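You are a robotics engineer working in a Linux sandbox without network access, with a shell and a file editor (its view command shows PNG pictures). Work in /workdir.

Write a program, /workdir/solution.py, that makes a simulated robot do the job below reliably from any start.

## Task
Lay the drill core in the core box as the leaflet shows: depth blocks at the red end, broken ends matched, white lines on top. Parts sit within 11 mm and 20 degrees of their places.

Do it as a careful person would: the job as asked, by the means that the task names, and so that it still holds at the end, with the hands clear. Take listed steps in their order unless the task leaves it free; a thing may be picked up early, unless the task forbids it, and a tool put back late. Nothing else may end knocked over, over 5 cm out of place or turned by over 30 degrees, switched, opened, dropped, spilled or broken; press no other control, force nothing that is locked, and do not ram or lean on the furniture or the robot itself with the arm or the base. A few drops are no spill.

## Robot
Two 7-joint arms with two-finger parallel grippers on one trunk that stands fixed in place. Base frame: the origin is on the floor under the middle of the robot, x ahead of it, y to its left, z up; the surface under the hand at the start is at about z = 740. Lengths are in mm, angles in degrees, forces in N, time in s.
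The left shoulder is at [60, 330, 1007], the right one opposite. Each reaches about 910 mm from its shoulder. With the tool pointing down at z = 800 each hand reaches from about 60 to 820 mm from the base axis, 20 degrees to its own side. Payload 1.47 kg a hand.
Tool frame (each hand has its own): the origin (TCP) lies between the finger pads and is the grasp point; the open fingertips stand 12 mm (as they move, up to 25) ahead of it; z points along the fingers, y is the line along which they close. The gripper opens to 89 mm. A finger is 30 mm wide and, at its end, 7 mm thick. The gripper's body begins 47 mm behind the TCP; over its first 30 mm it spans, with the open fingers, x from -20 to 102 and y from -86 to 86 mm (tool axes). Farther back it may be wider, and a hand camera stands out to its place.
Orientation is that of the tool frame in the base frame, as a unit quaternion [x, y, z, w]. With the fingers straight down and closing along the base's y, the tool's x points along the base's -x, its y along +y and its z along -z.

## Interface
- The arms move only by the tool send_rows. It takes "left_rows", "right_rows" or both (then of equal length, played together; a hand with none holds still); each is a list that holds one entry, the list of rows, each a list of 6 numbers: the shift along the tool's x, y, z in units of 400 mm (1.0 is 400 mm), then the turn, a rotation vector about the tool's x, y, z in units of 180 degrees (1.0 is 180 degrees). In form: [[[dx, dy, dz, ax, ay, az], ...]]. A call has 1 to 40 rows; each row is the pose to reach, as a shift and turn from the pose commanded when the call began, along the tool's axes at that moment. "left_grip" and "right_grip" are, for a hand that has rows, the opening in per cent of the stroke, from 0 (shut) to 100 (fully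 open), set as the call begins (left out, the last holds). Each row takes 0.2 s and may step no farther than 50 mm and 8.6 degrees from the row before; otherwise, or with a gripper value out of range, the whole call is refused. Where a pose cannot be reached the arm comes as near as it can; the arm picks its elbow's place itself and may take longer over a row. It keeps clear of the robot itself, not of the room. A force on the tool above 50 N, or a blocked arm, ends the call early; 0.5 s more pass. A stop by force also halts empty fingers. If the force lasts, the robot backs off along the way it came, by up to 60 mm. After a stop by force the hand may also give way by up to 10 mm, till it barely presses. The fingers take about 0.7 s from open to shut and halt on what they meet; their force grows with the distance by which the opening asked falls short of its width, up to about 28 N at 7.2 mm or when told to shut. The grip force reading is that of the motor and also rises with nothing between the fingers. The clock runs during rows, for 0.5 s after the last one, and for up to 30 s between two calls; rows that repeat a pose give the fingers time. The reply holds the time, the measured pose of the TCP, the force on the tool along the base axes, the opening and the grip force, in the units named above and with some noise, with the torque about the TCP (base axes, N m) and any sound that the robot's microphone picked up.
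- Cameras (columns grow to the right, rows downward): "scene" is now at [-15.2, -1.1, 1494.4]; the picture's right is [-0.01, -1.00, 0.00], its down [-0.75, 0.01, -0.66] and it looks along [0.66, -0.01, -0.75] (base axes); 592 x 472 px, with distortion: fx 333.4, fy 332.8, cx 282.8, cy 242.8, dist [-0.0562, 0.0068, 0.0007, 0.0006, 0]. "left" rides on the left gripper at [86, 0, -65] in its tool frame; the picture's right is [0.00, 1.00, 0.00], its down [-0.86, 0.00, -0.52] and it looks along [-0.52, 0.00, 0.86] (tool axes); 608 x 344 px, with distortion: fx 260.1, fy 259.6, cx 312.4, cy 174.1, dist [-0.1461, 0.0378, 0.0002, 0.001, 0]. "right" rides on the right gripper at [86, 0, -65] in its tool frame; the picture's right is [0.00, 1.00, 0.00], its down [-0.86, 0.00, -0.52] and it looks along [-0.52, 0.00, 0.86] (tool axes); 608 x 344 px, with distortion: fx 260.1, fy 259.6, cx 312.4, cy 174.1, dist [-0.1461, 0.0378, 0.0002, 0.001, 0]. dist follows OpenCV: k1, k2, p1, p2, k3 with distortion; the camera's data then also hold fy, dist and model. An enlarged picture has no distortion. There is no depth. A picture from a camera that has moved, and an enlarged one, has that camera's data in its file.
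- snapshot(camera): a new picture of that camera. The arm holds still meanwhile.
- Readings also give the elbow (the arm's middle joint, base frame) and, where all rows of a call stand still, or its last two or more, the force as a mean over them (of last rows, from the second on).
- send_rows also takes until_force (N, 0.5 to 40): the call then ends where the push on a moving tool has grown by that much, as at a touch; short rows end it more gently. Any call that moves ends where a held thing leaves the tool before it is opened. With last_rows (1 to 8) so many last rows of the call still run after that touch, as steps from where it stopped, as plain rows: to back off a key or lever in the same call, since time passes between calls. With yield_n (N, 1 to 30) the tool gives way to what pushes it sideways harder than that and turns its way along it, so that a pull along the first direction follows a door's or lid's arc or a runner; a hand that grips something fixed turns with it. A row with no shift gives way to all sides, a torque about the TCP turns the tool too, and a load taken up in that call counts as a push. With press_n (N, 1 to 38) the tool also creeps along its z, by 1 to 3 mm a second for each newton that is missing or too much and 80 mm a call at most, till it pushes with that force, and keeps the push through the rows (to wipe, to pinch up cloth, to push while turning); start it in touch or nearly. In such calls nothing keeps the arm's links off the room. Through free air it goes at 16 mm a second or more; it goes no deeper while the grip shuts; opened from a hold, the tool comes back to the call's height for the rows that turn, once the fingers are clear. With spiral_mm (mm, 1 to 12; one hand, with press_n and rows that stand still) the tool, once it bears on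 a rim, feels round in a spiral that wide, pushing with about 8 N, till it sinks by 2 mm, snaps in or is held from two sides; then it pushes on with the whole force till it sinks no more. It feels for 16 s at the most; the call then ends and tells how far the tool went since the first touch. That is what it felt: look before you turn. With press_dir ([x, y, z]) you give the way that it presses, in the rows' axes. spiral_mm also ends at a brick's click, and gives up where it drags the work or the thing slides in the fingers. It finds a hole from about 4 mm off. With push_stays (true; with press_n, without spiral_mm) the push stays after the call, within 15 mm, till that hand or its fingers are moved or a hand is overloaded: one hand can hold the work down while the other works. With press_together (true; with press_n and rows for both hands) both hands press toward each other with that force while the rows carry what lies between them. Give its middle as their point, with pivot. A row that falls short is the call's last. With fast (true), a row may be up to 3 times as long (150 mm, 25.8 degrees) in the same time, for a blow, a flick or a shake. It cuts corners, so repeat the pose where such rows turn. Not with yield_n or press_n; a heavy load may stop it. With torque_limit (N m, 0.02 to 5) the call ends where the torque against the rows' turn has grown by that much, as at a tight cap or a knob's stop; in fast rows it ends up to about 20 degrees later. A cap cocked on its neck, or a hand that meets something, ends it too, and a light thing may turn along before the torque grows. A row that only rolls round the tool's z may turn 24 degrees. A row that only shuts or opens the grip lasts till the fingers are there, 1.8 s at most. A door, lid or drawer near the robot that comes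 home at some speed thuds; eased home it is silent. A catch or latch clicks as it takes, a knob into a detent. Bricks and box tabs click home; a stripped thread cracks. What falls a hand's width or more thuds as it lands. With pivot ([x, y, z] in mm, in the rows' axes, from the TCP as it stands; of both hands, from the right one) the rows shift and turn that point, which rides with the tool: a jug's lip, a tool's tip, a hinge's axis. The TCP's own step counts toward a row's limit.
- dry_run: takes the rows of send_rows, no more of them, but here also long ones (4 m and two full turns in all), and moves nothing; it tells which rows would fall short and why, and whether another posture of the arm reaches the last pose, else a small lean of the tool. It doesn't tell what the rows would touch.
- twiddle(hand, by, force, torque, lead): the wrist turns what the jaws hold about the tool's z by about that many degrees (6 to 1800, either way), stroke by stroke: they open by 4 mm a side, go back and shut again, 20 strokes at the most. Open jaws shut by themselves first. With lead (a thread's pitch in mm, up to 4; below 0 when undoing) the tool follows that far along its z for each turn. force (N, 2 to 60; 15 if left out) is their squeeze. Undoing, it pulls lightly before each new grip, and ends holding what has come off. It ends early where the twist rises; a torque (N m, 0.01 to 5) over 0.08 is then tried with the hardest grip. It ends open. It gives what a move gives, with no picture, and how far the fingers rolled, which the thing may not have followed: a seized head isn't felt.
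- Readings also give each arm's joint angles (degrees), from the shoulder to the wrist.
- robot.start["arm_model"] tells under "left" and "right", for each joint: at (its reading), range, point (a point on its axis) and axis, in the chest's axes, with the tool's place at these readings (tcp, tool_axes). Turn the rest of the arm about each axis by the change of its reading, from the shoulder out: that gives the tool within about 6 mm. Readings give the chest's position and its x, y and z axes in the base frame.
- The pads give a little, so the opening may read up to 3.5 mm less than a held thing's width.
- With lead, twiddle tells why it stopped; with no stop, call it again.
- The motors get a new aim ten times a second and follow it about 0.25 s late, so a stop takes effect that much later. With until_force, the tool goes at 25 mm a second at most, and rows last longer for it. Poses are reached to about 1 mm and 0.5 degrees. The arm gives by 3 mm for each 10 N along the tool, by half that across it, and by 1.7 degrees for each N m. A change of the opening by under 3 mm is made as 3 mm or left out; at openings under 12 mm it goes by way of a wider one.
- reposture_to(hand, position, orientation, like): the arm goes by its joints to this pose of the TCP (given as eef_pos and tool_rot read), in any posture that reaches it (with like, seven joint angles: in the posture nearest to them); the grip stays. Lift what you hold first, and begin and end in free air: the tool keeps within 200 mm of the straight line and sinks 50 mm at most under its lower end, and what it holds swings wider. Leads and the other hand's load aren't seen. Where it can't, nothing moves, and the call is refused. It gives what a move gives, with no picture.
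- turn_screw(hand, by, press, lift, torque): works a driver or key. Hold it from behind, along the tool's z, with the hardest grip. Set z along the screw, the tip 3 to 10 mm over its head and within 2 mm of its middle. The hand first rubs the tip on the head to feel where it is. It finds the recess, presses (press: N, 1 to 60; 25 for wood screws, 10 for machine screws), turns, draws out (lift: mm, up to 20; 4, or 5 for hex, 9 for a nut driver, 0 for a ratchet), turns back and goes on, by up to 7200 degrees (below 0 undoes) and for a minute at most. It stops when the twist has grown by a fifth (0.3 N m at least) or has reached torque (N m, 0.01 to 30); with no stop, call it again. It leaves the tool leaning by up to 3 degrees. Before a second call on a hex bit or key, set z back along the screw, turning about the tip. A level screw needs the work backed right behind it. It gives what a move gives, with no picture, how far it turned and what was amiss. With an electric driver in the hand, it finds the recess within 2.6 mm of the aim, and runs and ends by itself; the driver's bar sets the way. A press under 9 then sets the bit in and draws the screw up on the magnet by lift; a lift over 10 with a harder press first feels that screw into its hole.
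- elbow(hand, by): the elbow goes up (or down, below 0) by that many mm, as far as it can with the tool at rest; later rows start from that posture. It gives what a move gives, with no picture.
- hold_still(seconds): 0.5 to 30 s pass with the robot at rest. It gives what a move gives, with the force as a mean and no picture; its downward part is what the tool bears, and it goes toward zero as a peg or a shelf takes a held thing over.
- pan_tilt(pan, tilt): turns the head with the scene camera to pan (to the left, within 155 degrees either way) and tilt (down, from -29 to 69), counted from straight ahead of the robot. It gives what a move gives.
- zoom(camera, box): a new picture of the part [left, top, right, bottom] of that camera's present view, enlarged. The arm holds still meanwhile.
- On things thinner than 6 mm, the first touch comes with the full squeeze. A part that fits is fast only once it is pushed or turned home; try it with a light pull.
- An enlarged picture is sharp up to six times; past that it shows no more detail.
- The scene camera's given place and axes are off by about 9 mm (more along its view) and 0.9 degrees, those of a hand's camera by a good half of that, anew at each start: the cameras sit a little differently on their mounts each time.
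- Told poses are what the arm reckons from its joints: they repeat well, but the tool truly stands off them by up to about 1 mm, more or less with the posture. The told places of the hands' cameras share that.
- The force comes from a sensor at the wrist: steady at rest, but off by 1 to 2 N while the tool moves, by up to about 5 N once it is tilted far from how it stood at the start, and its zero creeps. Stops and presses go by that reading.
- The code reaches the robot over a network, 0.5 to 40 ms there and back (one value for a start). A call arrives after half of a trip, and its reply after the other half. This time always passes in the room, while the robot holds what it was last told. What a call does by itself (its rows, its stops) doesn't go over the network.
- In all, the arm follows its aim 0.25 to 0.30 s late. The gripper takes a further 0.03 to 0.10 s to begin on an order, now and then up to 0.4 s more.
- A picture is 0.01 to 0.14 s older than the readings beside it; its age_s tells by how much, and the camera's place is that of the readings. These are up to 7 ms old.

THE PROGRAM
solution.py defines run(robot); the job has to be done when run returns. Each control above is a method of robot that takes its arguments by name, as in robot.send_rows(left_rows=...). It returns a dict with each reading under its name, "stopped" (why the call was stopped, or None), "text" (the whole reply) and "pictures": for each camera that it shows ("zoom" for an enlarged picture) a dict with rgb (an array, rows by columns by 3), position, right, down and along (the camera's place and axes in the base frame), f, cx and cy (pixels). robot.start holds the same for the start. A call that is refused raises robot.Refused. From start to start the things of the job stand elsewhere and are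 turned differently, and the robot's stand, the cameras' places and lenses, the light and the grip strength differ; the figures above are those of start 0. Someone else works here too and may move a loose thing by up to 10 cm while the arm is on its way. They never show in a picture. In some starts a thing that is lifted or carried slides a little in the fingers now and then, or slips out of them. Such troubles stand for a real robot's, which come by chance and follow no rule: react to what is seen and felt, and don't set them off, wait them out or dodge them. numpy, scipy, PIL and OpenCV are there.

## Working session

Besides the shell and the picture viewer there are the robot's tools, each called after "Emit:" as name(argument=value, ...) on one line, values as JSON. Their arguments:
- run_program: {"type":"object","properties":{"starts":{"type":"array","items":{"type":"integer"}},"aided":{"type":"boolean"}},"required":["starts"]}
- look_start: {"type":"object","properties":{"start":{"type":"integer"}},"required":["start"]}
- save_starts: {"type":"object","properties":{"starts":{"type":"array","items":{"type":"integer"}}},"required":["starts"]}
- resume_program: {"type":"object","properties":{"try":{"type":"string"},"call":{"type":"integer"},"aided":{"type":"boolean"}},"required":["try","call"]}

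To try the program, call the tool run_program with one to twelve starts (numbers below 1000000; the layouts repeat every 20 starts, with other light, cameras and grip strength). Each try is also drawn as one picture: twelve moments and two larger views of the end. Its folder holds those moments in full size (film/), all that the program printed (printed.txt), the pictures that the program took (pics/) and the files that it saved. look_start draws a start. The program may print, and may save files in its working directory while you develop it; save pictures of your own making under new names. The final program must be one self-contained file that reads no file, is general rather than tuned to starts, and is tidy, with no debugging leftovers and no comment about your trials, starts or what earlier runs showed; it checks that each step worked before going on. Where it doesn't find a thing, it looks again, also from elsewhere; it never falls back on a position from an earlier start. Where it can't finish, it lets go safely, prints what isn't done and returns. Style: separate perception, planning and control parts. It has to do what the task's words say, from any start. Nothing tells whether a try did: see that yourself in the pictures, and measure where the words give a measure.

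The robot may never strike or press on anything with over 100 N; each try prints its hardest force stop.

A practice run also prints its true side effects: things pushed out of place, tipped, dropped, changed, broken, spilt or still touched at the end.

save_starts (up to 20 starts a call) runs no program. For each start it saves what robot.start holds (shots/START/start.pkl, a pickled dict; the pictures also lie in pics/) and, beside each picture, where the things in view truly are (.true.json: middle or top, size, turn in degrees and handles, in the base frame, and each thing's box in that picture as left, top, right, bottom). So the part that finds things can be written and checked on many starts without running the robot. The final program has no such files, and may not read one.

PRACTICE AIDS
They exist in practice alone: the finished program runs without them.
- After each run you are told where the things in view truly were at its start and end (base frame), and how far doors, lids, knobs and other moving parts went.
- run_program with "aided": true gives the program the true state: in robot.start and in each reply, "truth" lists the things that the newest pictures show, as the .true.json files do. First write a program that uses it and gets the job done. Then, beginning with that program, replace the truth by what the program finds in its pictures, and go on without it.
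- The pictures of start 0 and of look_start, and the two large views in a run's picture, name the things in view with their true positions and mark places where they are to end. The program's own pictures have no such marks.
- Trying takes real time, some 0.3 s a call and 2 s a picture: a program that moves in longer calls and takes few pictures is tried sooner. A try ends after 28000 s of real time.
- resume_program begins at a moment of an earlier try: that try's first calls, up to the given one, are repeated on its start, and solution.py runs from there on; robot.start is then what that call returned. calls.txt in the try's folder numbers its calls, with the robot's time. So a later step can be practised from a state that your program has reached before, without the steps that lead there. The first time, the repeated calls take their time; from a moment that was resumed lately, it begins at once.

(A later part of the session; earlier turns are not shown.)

View /workdir/v/a.png

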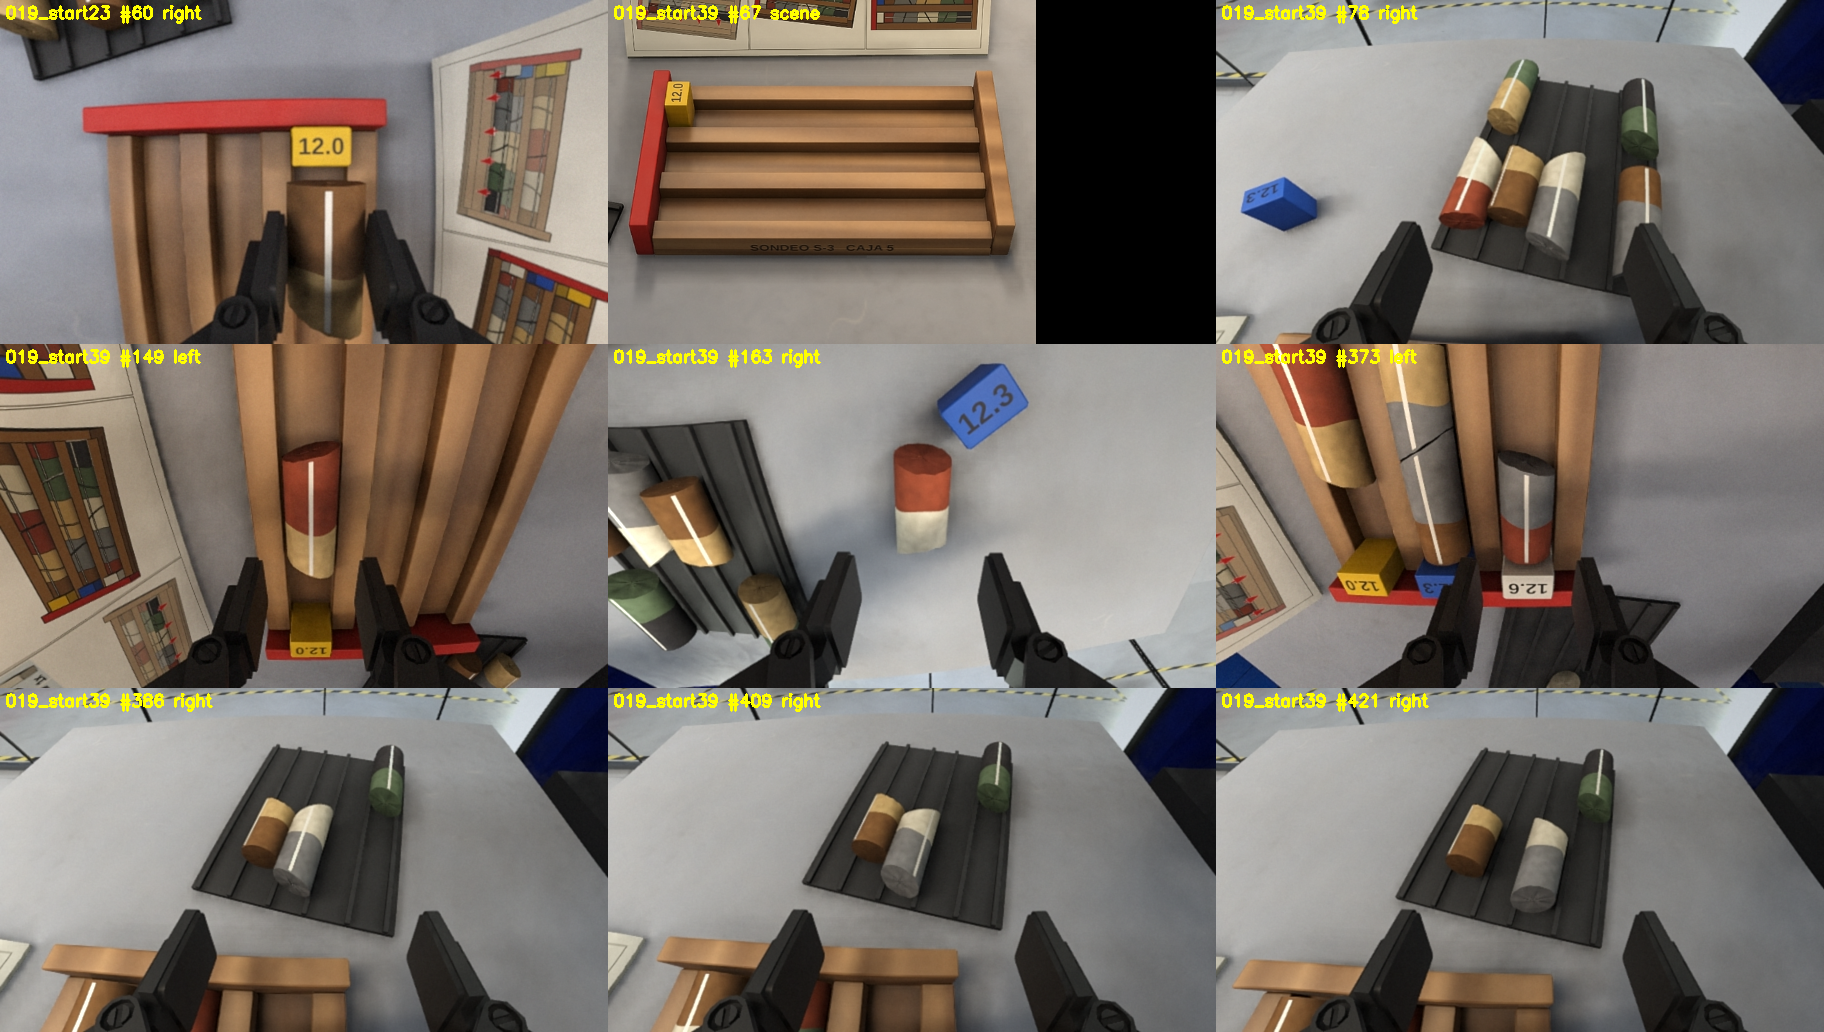

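```bash
cd /workdir && ls && wc -l src/* && cat build.sh && cat src/a_head.py
```

```text
build.sh
dev
pics
runs
shots
solution.py
src
start0
v
  293 src/a_head.py
  237 src/b1_edges.py
  282 src/b2_look.py
   96 src/b3_track.py
  368 src/c_plan.py
  105 src/d_ctrl.py
  356 src/e_job.py
 1737 total
#!/bin/bash
# usage: build.sh [final | extra dev files...]
cd /workdir
S="src/a_head.py src/b1_edges.py src/b2_look.py src/b3_track.py src/c_plan.py src/d_ctrl.py src/e_job.py"
if [ "$1" = final ]; then cat $S > solution.py; else cat $S dev/tracer.py "$@" dev/logger.py > solution.py; fi
python -c "import ast;ast.parse(open('solution.py').read());import solution" && wc -l solution.py
"""Lay the drill core in the core box as the leaflet shows.

Lengths are in mm and angles in degrees.  The parts of this file: the things of the job,
geometry, perception, planning, control, and the job that ties them together.
"""
import functools
import itertools
from collections import namedtuple

import cv2
import numpy as np
from scipy.ndimage import gaussian_filter1d
from scipy.spatial.transform import Rotation

# ======================================================================================
# The things of the job
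# ======================================================================================
# Box frame: origin on the table under its middle, x from the red end along the channels.
TABLE = 740.0
BOX_OUTER, BOX_INNER, BOX_SIDE = 183.0, 165.3, 105.0      # half lengths and half width
FLOOR, DIVIDER, WALL = 12.0, 26.0, 50.0                   # heights
CHANNELS = (62.5, 0.0, -62.5)                             # in the order of the leaflet's steps
CHANNEL_HALF = 20.5
RACK_HALF, RACK_TOP, RACK_RIDGE = (120.0, 95.0), 6.0, 11.0
LEAFLET_HALF, LEAFLET_HEIGHT, LEAFLET_LEAN = 210.0, 300.0, 30.0
LEAFLET_FOOT = (190.0, 5.0)                               # its depth and thickness
BLOCK_HALF, BLOCK_BEVEL = np.array([12.0, 18.0, 23.0]), 0.45
RADIUS, REST = 18.0, 17.4                                 # a piece's radius, its axis' height at rest
LINE_HALF, SEAM_SLANT = 1.35, 2.1

# Colours as log(red / green) and log(green / blue) against the table's grey, and log brightness:
# their means and spreads.
COLOURS = {
    "red": ((0.68, 0.31, 4.1), (0.07, 0.06, 0.6)),
    "brown": ((0.36, 0.45, 4.15), (0.035, 0.055, 0.5)),
    "tan": ((0.20, 0.42, 4.7), (0.03, 0.045, 0.55)),
    "cream": ((0.065, 0.155, 4.95), (0.025, 0.03, 0.5)),
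    "grey": ((0.02, 0.04, 4.5), (0.02, 0.025, 0.36)),
    "green": ((-0.14, 0.28, 4.3), (0.05, 0.06, 0.6)),
    "black": ((0.02, 0.02, 3.75), (0.033, 0.038, 0.33)),
    "yellow": ((0.24, 1.2, 4.3), (0.07, 0.28, 0.7)),
    "blue": ((-0.4, -0.57, 4.2), (0.15, 0.13, 0.6)),
    "white": ((0.03, 0.08, 5.0), (0.02, 0.022, 0.4)),
    "table": ((0.0, 0.0, 5.0), (0.016, 0.02, 0.28)),
    "wood": ((0.275, 0.345, 4.65), (0.035, 0.06, 0.4)),
    "paint": ((1.08, 0.13, 4.3), (0.16, 0.05, 0.6)),
    "paper": ((0.05, 0.14, 5.15), (0.025, 0.03, 0.3)),
}
BACKGROUND = ("table", "wood", "black")
PART_COLOURS = [name for name in COLOURS if name not in ("table", "wood", "paint", "paper")]

# The leaflet, row by row from the red end: the block's colour and label, then the pieces.
# A piece is its two colours, its length along the axis, the slopes dx/dy of its two ends,
# and the place and wave of the colour change.
LEAFLET = (
    ("yellow", "12.0", (("brown", "tan", 63.6, 0.00, 0.44, (5.3, 1.2, 0.0)),
                        ("tan", "red", 87.6, 0.44, -0.25, (-7.1, 0.7, -1.0)),
                        ("red", "cream", 70.4, -0.25, 0.64, (-3.6, -0.4, -1.1)),
                        ("cream", "brown", 73.7, 0.64, 0.00, (4.1, -1.1, -0.2)))),
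    ("blue", "12.3", (("brown", "grey", 82.7, 0.00, -0.53, (-6.5, -0.7, 0.9)),
                      ("grey", "tan", 57.4, -0.53, 0.21, (-2.9, 0.4, 1.1)),
                      ("tan", "green", 90.4, 0.21, -0.36, (5.5, 1.1, 0.3)),
                      ("green", "red", 64.8, -0.36, 0.00, (5.1, 0.9, -0.7)))),
    ("white", "12.6", (("red", "grey", 68.6, 0.00, 0.31, (-2.9, -0.1, -1.1)),
                       ("grey", "cream", 78.3, 0.31, -0.62, (4.7, -1.0, -0.4)),
                       ("cream", "green", 60.7, -0.62, 0.49, (5.1, -1.0, 0.7)),
                       ("green", "black", 87.8, 0.49, 0.00, (-7.0, 0.0, 1.2)))),
)
LEAFLET_GAP = 1.8


class Part:
    """A block or a piece: x runs along its row, z is up when it lies as it should."""

    def __init__(self, colours, half, slopes=(0.0, 0.0), seam=None, label=None):
        self.colours, self.half, self.slopes, self.seam = colours, np.array(half, float), slopes, seam
        self.label, self.is_block = label, seam is None
        self.name = "-".join(colours) + (" block" if self.is_block else " piece")
        self.place = None       # where it belongs, in the box frame
        self.pose = None        # where it was last seen, in the base frame
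        self.laid = None        # the same in the box frame, while it lies near its place

    @property
    def faces(self):
        """The sides that it can rest on or be gripped by: (normal, distance from the middle)."""
        if self.is_block:
            return [(s * axis, half) for axis, half in zip(np.eye(3), self.half) for s in (1, -1)]
        return [(turn(roll * X) @ Z, REST) for roll in range(0, 360, 30)]


def make_rows():
    rows = []
    for y, (colour, label, pieces) in zip(CHANNELS, LEAFLET):
        row = [Part((colour,), BLOCK_HALF, label=label)]
        row += [Part((a, b), (length / 2, REST, REST), (s0, s1), seam)
                for a, b, length, s0, s1, seam in pieces]
        x = -BOX_INNER - 0.5
        for part in row:
            x += LEAFLET_GAP + part.half[0]
            part.place = Pose((x, y, FLOOR + part.half[2]))
            x += part.half[0]
        rows.append(row)
    return rows


# ======================================================================================
# Geometry
# ======================================================================================
X, Y, Z = np.eye(3)
LEAFLET_UP = np.array([np.sin(np.radians(LEAFLET_LEAN)), 0.0, np.cos(np.radians(LEAFLET_LEAN))])


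def unit(v):
    return v / np.maximum(np.linalg.norm(v, axis=-1, keepdims=True), 1e-9)


def wrap(angle):
    return (angle + 180.0) % 360.0 - 180.0


def azimuth(v):
    return float(np.degrees(np.arctan2(v[1], v[0])))


def turn(vector):
    """Rotation matrix of a rotation vector in degrees."""
    return cv2.Rodrigues(np.radians(np.asarray(vector, float)))[0]


def turn_vector(R):
    return Rotation.from_matrix(R).as_rotvec(degrees=True)


def turn_between(a, b):
    """The least rotation that takes one direction to another."""
    axis = np.cross(a, b)
    return turn(unit(axis) * np.degrees(np.arctan2(np.linalg.norm(axis), a @ b)))


def angle_between(A, B):
    return float(np.degrees(np.arccos(np.clip((np.trace(A.T @ B) - 1) / 2, -1, 1))))


class Pose:
    """A rigid frame; `a @ b` chains frames, `a @ points` maps points out of the frame."""

    def __init__(self, p=(0, 0, 0), R=np.eye(3)):
        self.p, self.R = np.array(p, float), R

    def __matmul__(self, other):
        if isinstance(other, Pose):
            return Pose(self.p + self.R @ other.p, self.R @ other.R)
        return np.asarray(other, float) @ self.R.T + self.p

    @property
    def inv(self):
        return Pose(-self.p @ self.R, self.R.T)

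    @property
    def yaw(self):
        return azimuth(self.R[:, 0])

    def shifted(self, d):
        return Pose(self.p + d, self.R)

    def at_height(self, z):
        return Pose((self.p[0], self.p[1], z), self.R)


def flat_pose(x, y, z, yaw):
    return Pose((x, y, z), turn(yaw * Z))


def near(a, b, distance, angle):
    return np.linalg.norm(a.p - b.p) < distance and angle_between(a.R, b.R) < angle


def upright(pose):
    """The pose rolled about its x until its z points up as far as it can."""
    return pose @ Pose(R=turn(np.degrees(np.arctan2(-pose.R[2, 1], pose.R[2, 2])) * X))


def grid(xs, ys, zs):
    return np.stack(np.meshgrid(xs, ys, zs), -1).reshape(-1, 3).astype(float)


class Solid(namedtuple("Solid", "pose half")):
    """An oriented box."""

    def distance(self, points):
        d = np.abs((points - self.pose.p) @ self.pose.R) - self.half
        return np.linalg.norm(np.maximum(d, 0), axis=-1) + np.minimum(d.max(-1), 0)

    def hides(self, eye, points):
        """Which points does the box hide from the eye?"""
        start = self.pose.inv @ eye
        way = self.pose.inv @ points - start
        way = np.where(np.abs(way) < 1e-9, 1e-9, way)
        a, b = (-self.half - start) / way, (self.half - start) / way
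        enter, leave = np.minimum(a, b).max(-1), np.maximum(a, b).min(-1)
        return (enter < leave) & (leave > 0) & (enter < 1 - 1.5 / np.linalg.norm(way, axis=-1))


def solid(frame, low, high):
    low, high = np.array(low, float), np.array(high, float)
    return Solid(frame @ Pose((low + high) / 2), np.abs(high - low) / 2)


def box_walls(box):
    return [solid(box, (s * BOX_INNER, -BOX_SIDE, 0), (s * BOX_OUTER, BOX_SIDE, WALL)) for s in (-1, 1)]


def box_solids(box):
    sides = sorted([-BOX_SIDE, BOX_SIDE] + [y + s * CHANNEL_HALF for y in CHANNELS for s in (-1, 1)])
    dividers = [solid(box, (-BOX_INNER, a, 0), (BOX_INNER, b, DIVIDER))
                for a, b in zip(sides[::2], sides[1::2])]
    return box_walls(box) + dividers + [solid(box, (-BOX_OUTER, -BOX_SIDE, 0), (BOX_OUTER, BOX_SIDE, FLOOR))]


def part_solid(part, pose):
    low, high = (part.half + X * RADIUS * abs(slope) for slope in part.slopes)
    return solid(pose if part.is_block else upright(pose), -low, high)


def leaflet_solids(leaflet):
    depth, thickness = LEAFLET_FOOT
    face = leaflet @ Pose(thickness * Z, turn(LEAFLET_LEAN * Y))
    return [solid(face, (0, -LEAFLET_HALF, 0), (12, LEAFLET_HALF, LEAFLET_HEIGHT)),
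            solid(leaflet, (0, -LEAFLET_HALF, 0), (depth, LEAFLET_HALF, thickness))]


class World:
    """What is known about the things on the table."""

    def __init__(self):
        self.rows = make_rows()
        self.parts = [part for row in self.rows for part in row]
        self.box = self.leaflet = None
        self.racks = []

    def obstacles(self, but=None):
        solids = box_solids(self.box) if self.box else []
        solids += leaflet_solids(self.leaflet) if self.leaflet else []
        solids += [solid(rack, (-RACK_HALF[0], -RACK_HALF[1], 0), (*RACK_HALF, RACK_RIDGE)) for rack in self.racks]
        return solids + [part_solid(part, part.pose) for part in self.parts if part is not but and part.pose]

    def ground(self, pose):
        """The height of what a part lies on: a channel, a rack's groove or its ridges, or the table."""
        floors = [(self.box, (BOX_INNER, BOX_SIDE), FLOOR)]
        floors += [(rack, RACK_HALF, RACK_TOP if abs(rack.R[:, 1] @ pose.R[:, 0]) < 0.2 else RACK_RIDGE)
                   for rack in self.racks]
        return TABLE + max(height * (np.abs(frame.inv @ pose.p)[:2] < half).all() for frame, half, height in floors)

    def note_part(self, part, pose):
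        part.pose = pose
        in_place = pose and near(pose, self.box @ part.place, 15.0, 25.0)
        part.laid = self.box.inv @ pose if in_place else None

    def note_box(self, pose):
        self.box = flat_pose(*pose.p[:2], TABLE, pose.yaw)
        for part in self.parts:
            if part.laid:
                part.pose = self.box @ part.laid


# The hand.  Its heading is the way from the fingers to the camera, its tilt lifts the camera
# about the closing line, and its lean lifts one finger.
STROKE, FINGER_HALF = 88.8, 15.0
CAMERA_PLACE, CAMERA_VIEW = np.array([86.0, 0.0, -65.0]), unit(np.array([-0.52, 0.0, 0.855]))


def hand_axes(heading, tilt=0.0, lean=0.0):
    return turn(heading * Z) @ turn((180.0 + lean) * X) @ turn(tilt * Y)


def hand_angles(R):
    return np.degrees([np.arctan2(R[0, 1], -R[1, 1]), np.arctan2(R[2, 0], -R[2, 2]),
                       np.arcsin(np.clip(-R[2, 1], -1, 1))])


def fingertip(opening):
    """How far the fingertips stand ahead of the TCP."""
    return float(np.interp(opening, (0, 24, 36, 53, 70, 89), (24.3, 25.0, 24.4, 22.3, 18.5, 12.2)))


def finger_solids(tool, opening, grow=0.0):
    tip, inner = fingertip(opening), opening / 2
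    steps = ((0, 18, 7), (18, 34, 12), (34, 50, 24), (50, 72, 42))
    return [solid(tool, (-FINGER_HALF - grow, s * (inner - grow), tip - a + grow),
                  (FINGER_HALF + grow, s * (inner + thick + grow), tip - b))
            for s in (-1, 1) for a, b, thick in steps]
```

```bash
cd /workdir && cat src/c_plan.py
```

```text
# ======================================================================================
# Planning: reach, clearance and paths
# ======================================================================================
SIDES = {"left": 1, "right": -1}
SHOULDER = {"left": np.array([60.0, 330.0, 1007.0]), "right": np.array([60.0, -330.0, 1007.0])}
WRIST_BACK, WRIST_OFFSET, ARM_LENGTH = 246.8, 76.0, 638.0
HOVER = 68.0            # from a resting place up to where the hand looks and travels


def surface_points(solids, spacing):
    points = []
    for s in solids:
        cube = grid(*[np.linspace(-1, 1, int(2 * half / spacing) + 2) for half in s.half])
        points.append(s.pose @ (cube[np.abs(cube).max(-1) == 1] * s.half))
    return np.vstack(points)


HAND_BODY = surface_points([solid(Pose(), (-20, -62, -47), (20, 62, -77)),
                            solid(Pose(), (62, -22, -47), (104, 22, -90)),
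                            solid(Pose(), (-42, -62, -77), (42, 62, -150)),
                            solid(Pose(), (-55, -55, -150), (55, 55, -290))], 20.0)


@functools.cache
def finger_points(opening):
    return surface_points(finger_solids(Pose(), opening), 8.0)


def clearance(points, obstacles, enough=30.0):
    """The least distance of some points from the table and the obstacles, up to `enough`."""
    low, high = points.min(0), points.max(0)
    middle, size = (low + high) / 2, np.linalg.norm(high - low) / 2
    least = min(enough, low[2] - TABLE)
    for s in obstacles:
        if least > 0 and s.distance(middle) - size < least:
            least = min(least, s.distance(points).min())
    return least


def wrist_roll(side, tool):
    """The hand's heading from the way out of the shoulder; the last joint ends near 180."""
    wrist = tool.p - WRIST_BACK * tool.R[:, 2]
    return wrap(hand_angles(tool.R)[0] - azimuth(wrist - SHOULDER[side]))


def spare_reach(side, tool):
    """By how much the arm could reach farther; below zero the pose is out of reach."""
    way = (tool.p - WRIST_BACK * tool.R[:, 2] - SHOULDER[side]) @ tool.R
    stretch = np.hypot(np.hypot(way[0], way[1]) - WRIST_OFFSET, way[2])
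    return min(ARM_LENGTH - stretch, stretch - 200.0, 3 * (158.0 - abs(wrist_roll(side, tool))))


def joint_guess(side, tool):
    """Joint angles near those of the elbow-up posture for a pose."""
    swing = -SIDES[side] * azimuth(tool.p - SHOULDER[side]) - 10.0
    return [swing, 10.0, 10.0, 110.0, 0.0, 70.0, float(SIDES[side] * wrist_roll(side, tool))]


def above(tool, height=HOVER):
    """The tool drawn up from a thing, square to its closing line."""
    line = tool.R[:, 1]
    return tool.shifted(height * unit(Z - line[2] * line))


def sweep(side, start, end, step=34.0, swing=7.5):
    """Poses from one to another, easing in and out, turning the way that the wrist allows."""
    a, b = hand_angles(start.R), hand_angles(end.R)
    change = wrist_roll(side, end) - wrist_roll(side, start)
    b[0] = a[0] + change + wrap(b[0] - a[0] - change)
    size = max(np.linalg.norm(end.p - start.p) / step, np.abs(b - a).sum() / swing)
    pace = np.ones(max(1, int(np.ceil(size + min(size, 1.0) - 1e-6))))
    pace[[0, -1]] = 0.5
    return [Pose(start.p + f * (end.p - start.p), hand_axes(*(a + f * (b - a))))
            for f in np.cumsum(pace) / pace.sum()]


def plan_path(world, side, start, end, opening, load=()):
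    """A way through free air that stays in reach; `load` holds solids in the tool's frame."""
    def margin(poses):
        return min(min(spare_reach(side, pose) + 2.0, clearance(pose @ HAND_BODY, obstacles, 15.0) - 15.0,
                       clearance(pose @ lowest, obstacles, 6.0) - 6.0) for pose in poses)

    obstacles, lowest = world.obstacles(), np.vstack([finger_points(round(opening))[::3],
                                                      *(surface_points([s], 15.0) for s in load)])
    level = max(start.p[2], end.p[2])
    turning = np.array([520.0, SIDES[side] * 250.0, level + 20.0])
    routes = ([], [Pose(start.p, end.R)], [Pose(end.p, start.R)],
              *([start.at_height(level + rise), end.at_height(level + rise)] for rise in (0.0, 45.0)),
              [Pose(turning, start.R), Pose(turning, end.R)])
    wanted, options = margin([start, end]) - 1.0, []
    for route in routes:
        stops = [start, *route, end]
        path = [pose for a, b in zip(stops, stops[1:]) for pose in sweep(side, a, b)]
        options.append((margin(path), path))
        if options[-1][0] >= wanted:
            break
    return max(options, key=lambda option: option[0])[1]


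def ready_pose(side):
    return Pose((520.0, SIDES[side] * 420.0, 980.0), hand_axes(0.0))


def park_pose(side):
    return Pose((440.0, SIDES[side] * 610.0, 900.0), hand_axes(0.0))


def view_pose(point, heading, tilt, distance):
    """The tool's pose from which the hand's camera looks at a point of the table."""
    R = hand_axes(heading, tilt)
    return Pose(np.array([point[0], point[1], TABLE + 25.0]) - R @ (CAMERA_PLACE + distance * CAMERA_VIEW), R)


def box_views(side, box):
    s = SIDES[side]
    return [view_pose(box.p + (-20, s * aside, 0), s * heading, tilt, distance) for aside, heading, tilt, distance
            in ((0, 90, 0, 250), (0, 0, 20, 270), (60, -90, 31, 270), (140, -90, 0, 220))]


def side_views(side):
    s = SIDES[side]
    return [view_pose(point, -s * 90, 20, 280) for point in ((700, s * 345), (530, s * 370))]


def close_views(world, side, point):
    """Up to two poses from which a hand sees a point of the table from different sides."""
    def baseline(pose):
        return np.linalg.norm(pose @ CAMERA_PLACE - first @ CAMERA_PLACE)

    obstacles, target = world.obstacles(), np.array([point[0], point[1], TABLE + 60.0])
    poses = [view_pose(point, heading, tilt, 230) for tilt in (25, 5, 45, 65) for heading in (-90, 90, -45, 45, 0)]
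    poses = [pose for pose in poses if spare_reach(side, pose) > 10 and clearance(pose @ HAND_BODY, obstacles) > 25
             and not (world.leaflet and leaflet_solids(world.leaflet)[0].hides(pose @ CAMERA_PLACE, target))]
    if len(poses) < 2:
        return poses
    first = poses[0]
    return [first, max(poses[1:], key=lambda pose: min(baseline(pose), 150.0) - 0.3 * angle_between(pose.R, first.R))]


# ======================================================================================
# Planning: grasps and where to take a part
# ======================================================================================
# A grasp is the tool's pose in the part's frame.  The hand comes down `aside` of it.
Grasp = namedtuple("Grasp", "cost pose width opening aside square")
Transfer = namedtuple("Transfer", "cost side grasp target final")
Drag = namedtuple("Drag", "cost side tool way")

# (cost, the hand's tilt, how far the fingertips reach past the part's middle)
PIECE_HOLDS = ((0, 0, 4), (10, 10, 4), (20, 20, 4), (28, 28, 4), (30, 0, 1.5), (40, 10, 1.5), (24, 20, 10),
               (32, 30, 10), (45, 45, 12), (60, 60, 12), (40, -15, 8), (55, -30, 10))
BLOCK_HOLDS = (*((tilt, tilt, 2) for tilt in range(0, 61, 10)), (55, 50, 8), (65, 60, 8), (50, -30, 2), (55, -30, 8))
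# (cost, room between the open fingers and the part, how far the hand stands aside)
APPROACHES = ((0, 22, 0), (15, 10, 0), (45, 22, 8), (45, 22, -8))
FREE_SPOTS = grid((400, 365, 330), (0, -80, 80, -160, 160), TABLE + 5.0)
ROOM_TO_RELEASE, DRAG_LENGTH = 8.0, 36.0
RELAY_COST, TILT_COST = 55.0, 1.2       # of a new grasp, and of each degree that is left to turn


def closing_lines(part, up):
    """The nearly level lines along which a part can be gripped, in its frame.

    Each is (cost, line, width, square).  A block in a tight spot may be taken askew to its faces.
    """
    lines = [(abs(normal @ up) * 60, normal, 2 * half, True) for normal, half in part.faces if abs(normal @ up) < 0.55]
    if part.is_block:
        vertical = np.eye(3)[np.abs(up).argmax()]
        askew = [(cost + 40 + 2 * abs(angle), turn(angle * vertical) @ line)
                 for cost, line, _, _ in lines for angle in (-15, 15, -30, 30) if line @ vertical == 0]
        lines += [(cost, line, 2 * np.abs(line) @ part.half, False) for cost, line in askew]
    elif abs(up[0]) < 0.7 and min(line[0] for line in lines) > 3:
        lines += [(20, s * unit(np.cross(X, up)), 2 * REST, True) for s in (1, -1)]
    return lines


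def grasps(part, pose):
    """The grasps on a part that lies at a pose, the plainest first."""
    found, up = [], pose.R[2]
    shifts, holds = ((0, 6, -6), BLOCK_HOLDS) if part.is_block else ((0, 14, -14), PIECE_HOLDS)
    for line_cost, line, width, square in closing_lines(part, up):
        ways = [s * axis for axis in (*np.eye(3), np.cross(X, line)) for s in (1, -1)
                if abs(axis @ line) < 1e-6 and axis @ axis > 0.999]
        down = min(ways, key=up.dot)
        forward = np.cross(line, down)
        for (hold_cost, tilt, depth), shift in itertools.product(holds, shifts):
            R = np.stack([forward, line, down], 1) @ turn(tilt * Y)
            slope, bite = np.tan(np.radians(max(abs(tilt), 1))), depth + (10 if part.is_block else 1)
            back = np.sign(tilt) * (min(bite / slope, 2 * FINGER_HALF / np.hypot(1, slope)) - bite * slope) / 2
            corner = depth * down + (shift - back) * forward
            tool = Pose(corner - R @ (-FINGER_HALF * np.sign(tilt), 0, fingertip(width)), R)
            found += [Grasp(line_cost + hold_cost + 2 * abs(shift) + cost, tool, width, width + room, aside, square)
                      for cost, room, aside in APPROACHES]
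    return sorted(found, key=lambda grasp: grasp.cost)


def approach(pose, grasp):
    return pose @ grasp.pose @ Pose(grasp.aside * Y)


def settled(part, grasp, tool, opening):
    """The grasp once the fingers have shut: they centre the part, and most often turn a block square."""
    pose = part.pose.inv @ tool
    normal, half = max(part.faces, key=lambda face: face[0] @ pose.R[:, 1])
    if part.is_block and opening < 2 * half + 2.0:
        pose, grasp = Pose(R=turn_between(pose.R[:, 1], normal)) @ pose, grasp._replace(width=2 * half, square=True)
    return grasp._replace(pose=pose.shifted(-(pose.p @ pose.R[:, 1]) * pose.R[:, 1]))


def stance_cost(side, tool, opening, obstacles, sink=0.0):
    """What it costs to stand the hand here and above here; infinite if it can't be done."""
    _, tilt, lean = hand_angles(tool.R)
    if not (abs(lean) < 34 and -36 < tilt < 66):
        return np.inf
    spare = min(spare_reach(side, tool), spare_reach(side, above(tool)))
    if spare < 0:
        return np.inf
    room = np.inf
    for points, heights, keep_off in ((finger_points(round(opening)), (sink, 25.0), 0.0), (HAND_BODY, (0, HOVER), 8.0)):
        for height in heights:
            room = min(room, clearance(above(tool, height) @ points, obstacles, keep_off + 3.0) - keep_off)
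            if room < 0.5:
                return np.inf
    return max(0.0, 20.0 - spare) * 0.6 + (3.0 - room) * 2.0


def release_cost(side, grasp, target, final, obstacles):
    """In the box the fingertips may come to rest on the dividers just before the part lands."""
    tool = target @ grasp.pose
    _, tilt, lean = hand_angles(tool.R)
    if final and not (grasp.square and abs(lean) < 7 and -20 < tilt < 42):
        return np.inf
    return stance_cost(side, tool, grasp.width + ROOM_TO_RELEASE, obstacles, 2.5 if final else 0.0)


def best_transfer(options, targets, final, obstacles, limit=np.inf):
    """The cheapest way to one of the targets; an option is (side, grasp, what taking it costs)."""
    best = None
    for side, grasp, take_cost in options:
        if grasp.cost > limit:
            break
        for target in targets:
            tool = target @ grasp.pose
            if abs(hand_angles(tool.R)[2]) > 34 or spare_reach(side, tool) < 0:
                continue
            if grasp.cost + take_cost() >= limit:
                break
            cost = grasp.cost + take_cost() + release_cost(side, grasp, target, final, obstacles)
            cost += 0.02 * abs(wrist_roll(side, tool))
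            if cost < limit:
                best, limit = Transfer(cost, side, grasp, target, final), cost
    return best


def pick_options(part, pose, obstacles, failed=()):
    def take_cost(side, grasp):
        again = sum(t.side == side and near(t.grasp.pose, grasp.pose, 3.0, 5.0) for t in failed)
        return stance_cost(side, approach(pose, grasp), grasp.opening, obstacles) + 25.0 * again

    return [(side, grasp, functools.cache(functools.partial(take_cost, side, grasp)))
            for grasp in grasps(part, pose) for side in SIDES]


def free_spots(obstacles):
    return [spot for spot in FREE_SPOTS if min(s.distance(spot) for s in obstacles) > 80][:2]


def plan_relay(world, part, options, obstacles):
    """To a free spot for a new grasp: nearly upright if that costs little, and then in reach of its place."""
    def leads_on(rest):
        return best_transfer(pick_options(part, rest, obstacles), [world.box @ part.place], True, obstacles, RELAY_COST)

    best, least = None, np.inf
    for spot in free_spots(obstacles):
        for normal, height in sorted(part.faces, key=lambda face: -face[0][2]):
            tipped = turn_between(normal, Z) if normal[2] > -0.99 else turn(180 * X)
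            rests = [Pose((*spot[:2], TABLE + height), R @ tipped) for R in yaws(0, 360, 45) @ world.box.R]
            left = TILT_COST * angle_between(tipped, np.eye(3))
            while relay := best_transfer(options, rests, False, obstacles, least - left):
                if normal[2] < 0.99 or leads_on(relay.target):
                    best, least = relay, relay.cost + left
                    break
                rests.remove(relay.target)
        if best:
            break
    return best


def plan_move(world, part, options):
    """Straight into the part's place, unless a relay over a free spot is the surer way."""
    obstacles = world.obstacles(but=part)
    direct = best_transfer(options, [world.box @ part.place], True, obstacles)
    if direct and direct.cost < RELAY_COST:
        return direct
    relay = plan_relay(world, part, options, obstacles)
    return direct if direct and (relay is None or direct.cost < relay.cost + RELAY_COST) else relay


def plan_pick(world, part, failed):
    """The next transfer of a lying part, shunning the grasps that have `failed`."""
    return plan_move(world, part, pick_options(part, part.pose, world.obstacles(but=part), failed))


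def plan_release(world, part, side, grasp):
    """Where to take a part that is already in the hand."""
    return plan_move(world, part, [(side, grasp._replace(cost=0.0), lambda: 0.0)])


def plan_drag(world, part, earlier):
    """Where shut fingers bear on a part that can't be grasped, and the way that draws it into the open."""
    def crowding(way):
        points = np.vstack([body + share * way for share in (0.25, 0.5, 1.0)])
        closeness = sum(np.maximum(14.0 - s.distance(points), 0).mean() for s in nearby(obstacles, part.pose.p))
        repeats = sum(drag.way @ way > 0.9 * DRAG_LENGTH ** 2 for drag in earlier)
        return closeness + 0.3 * repeats + 0.003 * np.linalg.norm(part.pose.p + way - FREE_SPOTS[0])

    obstacles, body = world.obstacles(but=part), surface_points([part_solid(part, part.pose)], 6.0)
    top = body[body[:, 2] > body[:, 2].max() - 8.0].mean(0)
    top[2] = body[:, 2].max()
    for way in sorted(yaws(0, 360, 15) @ (DRAG_LENGTH * X), key=crowding):
        drags = []
        for side, heading, tilt in itertools.product(SIDES, range(-135, 136, 45), (0, 25, 50)):
            R = hand_axes(heading, tilt)
            tool = Pose(top - 0.15 * way - R @ (-FINGER_HALF * np.sign(tilt), 0, fingertip(0)), R)
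            cost = sum(stance_cost(side, pose, 0, obstacles) for pose in (tool, tool.shifted(way)))
            drags.append(Drag(cost + tilt + 0.02 * abs(wrist_roll(side, tool)), side, tool, way))
        best = min(drags, key=lambda drag: drag.cost)
        if best.cost < np.inf:
            return best
    return None


def seat(world, part):
    """Where a part is let into its channel, and where it is then slid to against the one before."""
    row = next(row for row in world.rows if part in row)
    k, (x, y, _) = row.index(part), part.place.p
    low, high = -BOX_INNER + part.half[0], BOX_INNER - part.half[0]
    for other in row:
        if other is not part and other.laid:
            way = 1 if row.index(other) < k else -1
            end = other.laid @ (way * other.half[0] * X)
            touching = end[0] + other.slopes[way > 0] * (y - end[1]) + way * part.half[0]
            low, high = (max(low, touching), high) if way > 0 else (low, min(high, touching))
    middle = (low + high) / 2
    rest = min(middle, max(low + 0.7, x if part is row[-1] else x - 0.7 * (k + 1)))
    entry = min(middle, max(rest, low + 5.0))
    return [world.box @ part.place.shifted((at - x) * X) for at in (entry, rest)]


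def is_done(part):
    """Does it lie well within the task's bounds, and leave room for the parts after it?"""
    if not part.laid:
        return False
    along, across, up = part.laid.p - part.place.p
    return -8.0 < along < 4.0 and abs(across) < 6.0 and abs(up) < 5.0 and angle_between(part.laid.R, part.place.R) < 12.0


def next_part(world, given_up):
    """The first part that is not yet in its place, or another such part that lies in its way."""
    undone = [part for part in world.parts if not is_done(part)]
    for part in undone:
        body = surface_points([Solid(world.box @ part.place, part.half + (-3, 12, 0))], 8.0)
        strays = [other for other in undone
                  if other is not part and other.pose and part_solid(other, other.pose).distance(body).min() < 0]
        free = [candidate for candidate in strays or [part] if candidate not in given_up]
        if free and part not in given_up:
            return free[0]
    return None
```

```bash
cd /workdir && cat src/d_ctrl.py
```

```text
# ======================================================================================
# Control
# ======================================================================================
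class Head:
    """The scene camera."""

    def __init__(self, robot):
        self.robot, self.camera, self.view = robot, Camera(), None

    def look(self, pan=0.0, tilt=52.0):
        self.robot.pan_tilt(pan=pan, tilt=tilt)
        self.view = Picture(self.robot.snapshot(camera="scene")["pictures"]["scene"], self.camera)
        return self.view

    def zoom(self, point, reach=190.0):
        """An enlarged picture of the table round a point, within the last view."""
        corners = self.view.project(grid((-reach, reach), (-reach, reach), (0, 50)) + (point[0], point[1], TABLE))
        box = np.r_[np.maximum(corners.min(0), 0), np.minimum(corners.max(0), self.view.size)]
        reply = self.robot.zoom(camera="scene", box=box.round().astype(int).tolist())
        return Picture(reply["pictures"]["zoom"], self.camera)


class Arm:
    """One arm: its readings, its camera and its moves."""

    def __init__(self, robot, side):
        self.robot, self.side, self.camera = robot, side, Camera()
        self.read(robot.start)

    def read(self, reply):
        self.pose = Pose(reply[self.side + "_eef_pos"], Rotation.from_quat(reply[self.side + "_tool_rot"]).as_matrix())
        self.opening = reply[self.side + "_gripper_width"]
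        self.joints = reply[self.side + "_joint angles"]
        self.stopped = reply.get("stopped")

    def is_at(self, pose):
        return near(self.pose, pose, 6.0, 2.0)

    @property
    def is_holding(self):
        """Have the fingers, told to shut, halted on a part?"""
        return self.opening > 18.0

    @property
    def is_twisted(self):
        """Has the upper arm or the wrist turned over?  Then the reach is shorter and the readings less true."""
        return abs(self.joints[2]) > 50.0 or abs(self.joints[4]) > 90.0 or self.joints[5] < 0.0

    def look(self):
        data = self.robot.snapshot(camera=self.side)["pictures"][self.side]
        return Picture(data, self.camera, finger_solids(self.pose, self.opening + 5.0, 1.5))

    def follow(self, path, opening=None, **options):
        """Go along poses; True if the last one was reached."""
        grip = {} if opening is None else {self.side + "_grip": float(np.clip(100.0 * opening / STROKE, 0, 100))}
        goal = path[-1]
        while path:
            count = 1
            while count < min(len(path), 40) and angle_between(self.pose.R, path[count].R) < 165.0:
                count += 1
            steps, path = [self.pose.inv @ pose for pose in path[:count]], path[count:]
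            rows = [np.r_[step.p / 400.0, turn_vector(step.R) / 180.0].tolist() for step in steps]
            self.read(self.robot.send_rows(**{self.side + "_rows": [rows]}, **grip, **options))
            if self.stopped:
                return False
            if path:
                path = sweep(self.side, self.pose, path[0]) + path[1:]
        return self.is_at(goal)

    def move(self, goal, step=34.0):
        return self.follow(sweep(self.side, self.pose, goal, step) + [goal])

    def feel(self, legs, force):
        """Go to each (pose, step) in turn, as far as the first touch."""
        path = []
        for pose, step in legs:
            path += sweep(self.side, path[-1] if path else self.pose, pose, step, 2.0)
        self.follow(path, until_force=force)

    def wipe(self, way, force):
        """Move along a way while pressing down."""
        path = sweep(self.side, self.pose, self.pose.shifted(way), 4.0)
        self.follow(path, press_n=force, press_dir=(-self.pose.R[2]).tolist())

    def grip(self, opening):
        self.follow([self.pose], opening)

    def release(self):
        """Open by a hair, so that the part slides down between the fingers; then open and rise."""
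        width = self.opening
        self.grip(width + 1.7)
        self.grip(width + ROOM_TO_RELEASE)
        self.move(above(self.pose), 20.0)

    def reposture(self, goal):
        """Go to a pose by the joints, into the elbow-up posture; False if that is refused."""
        try:
            self.read(self.robot.reposture_to(hand=self.side, position=goal.p.tolist(),
                                              orientation=Rotation.from_matrix(goal.R).as_quat().tolist(),
                                              like=joint_guess(self.side, goal)))
        except self.robot.Refused:
            return False
        return True
```

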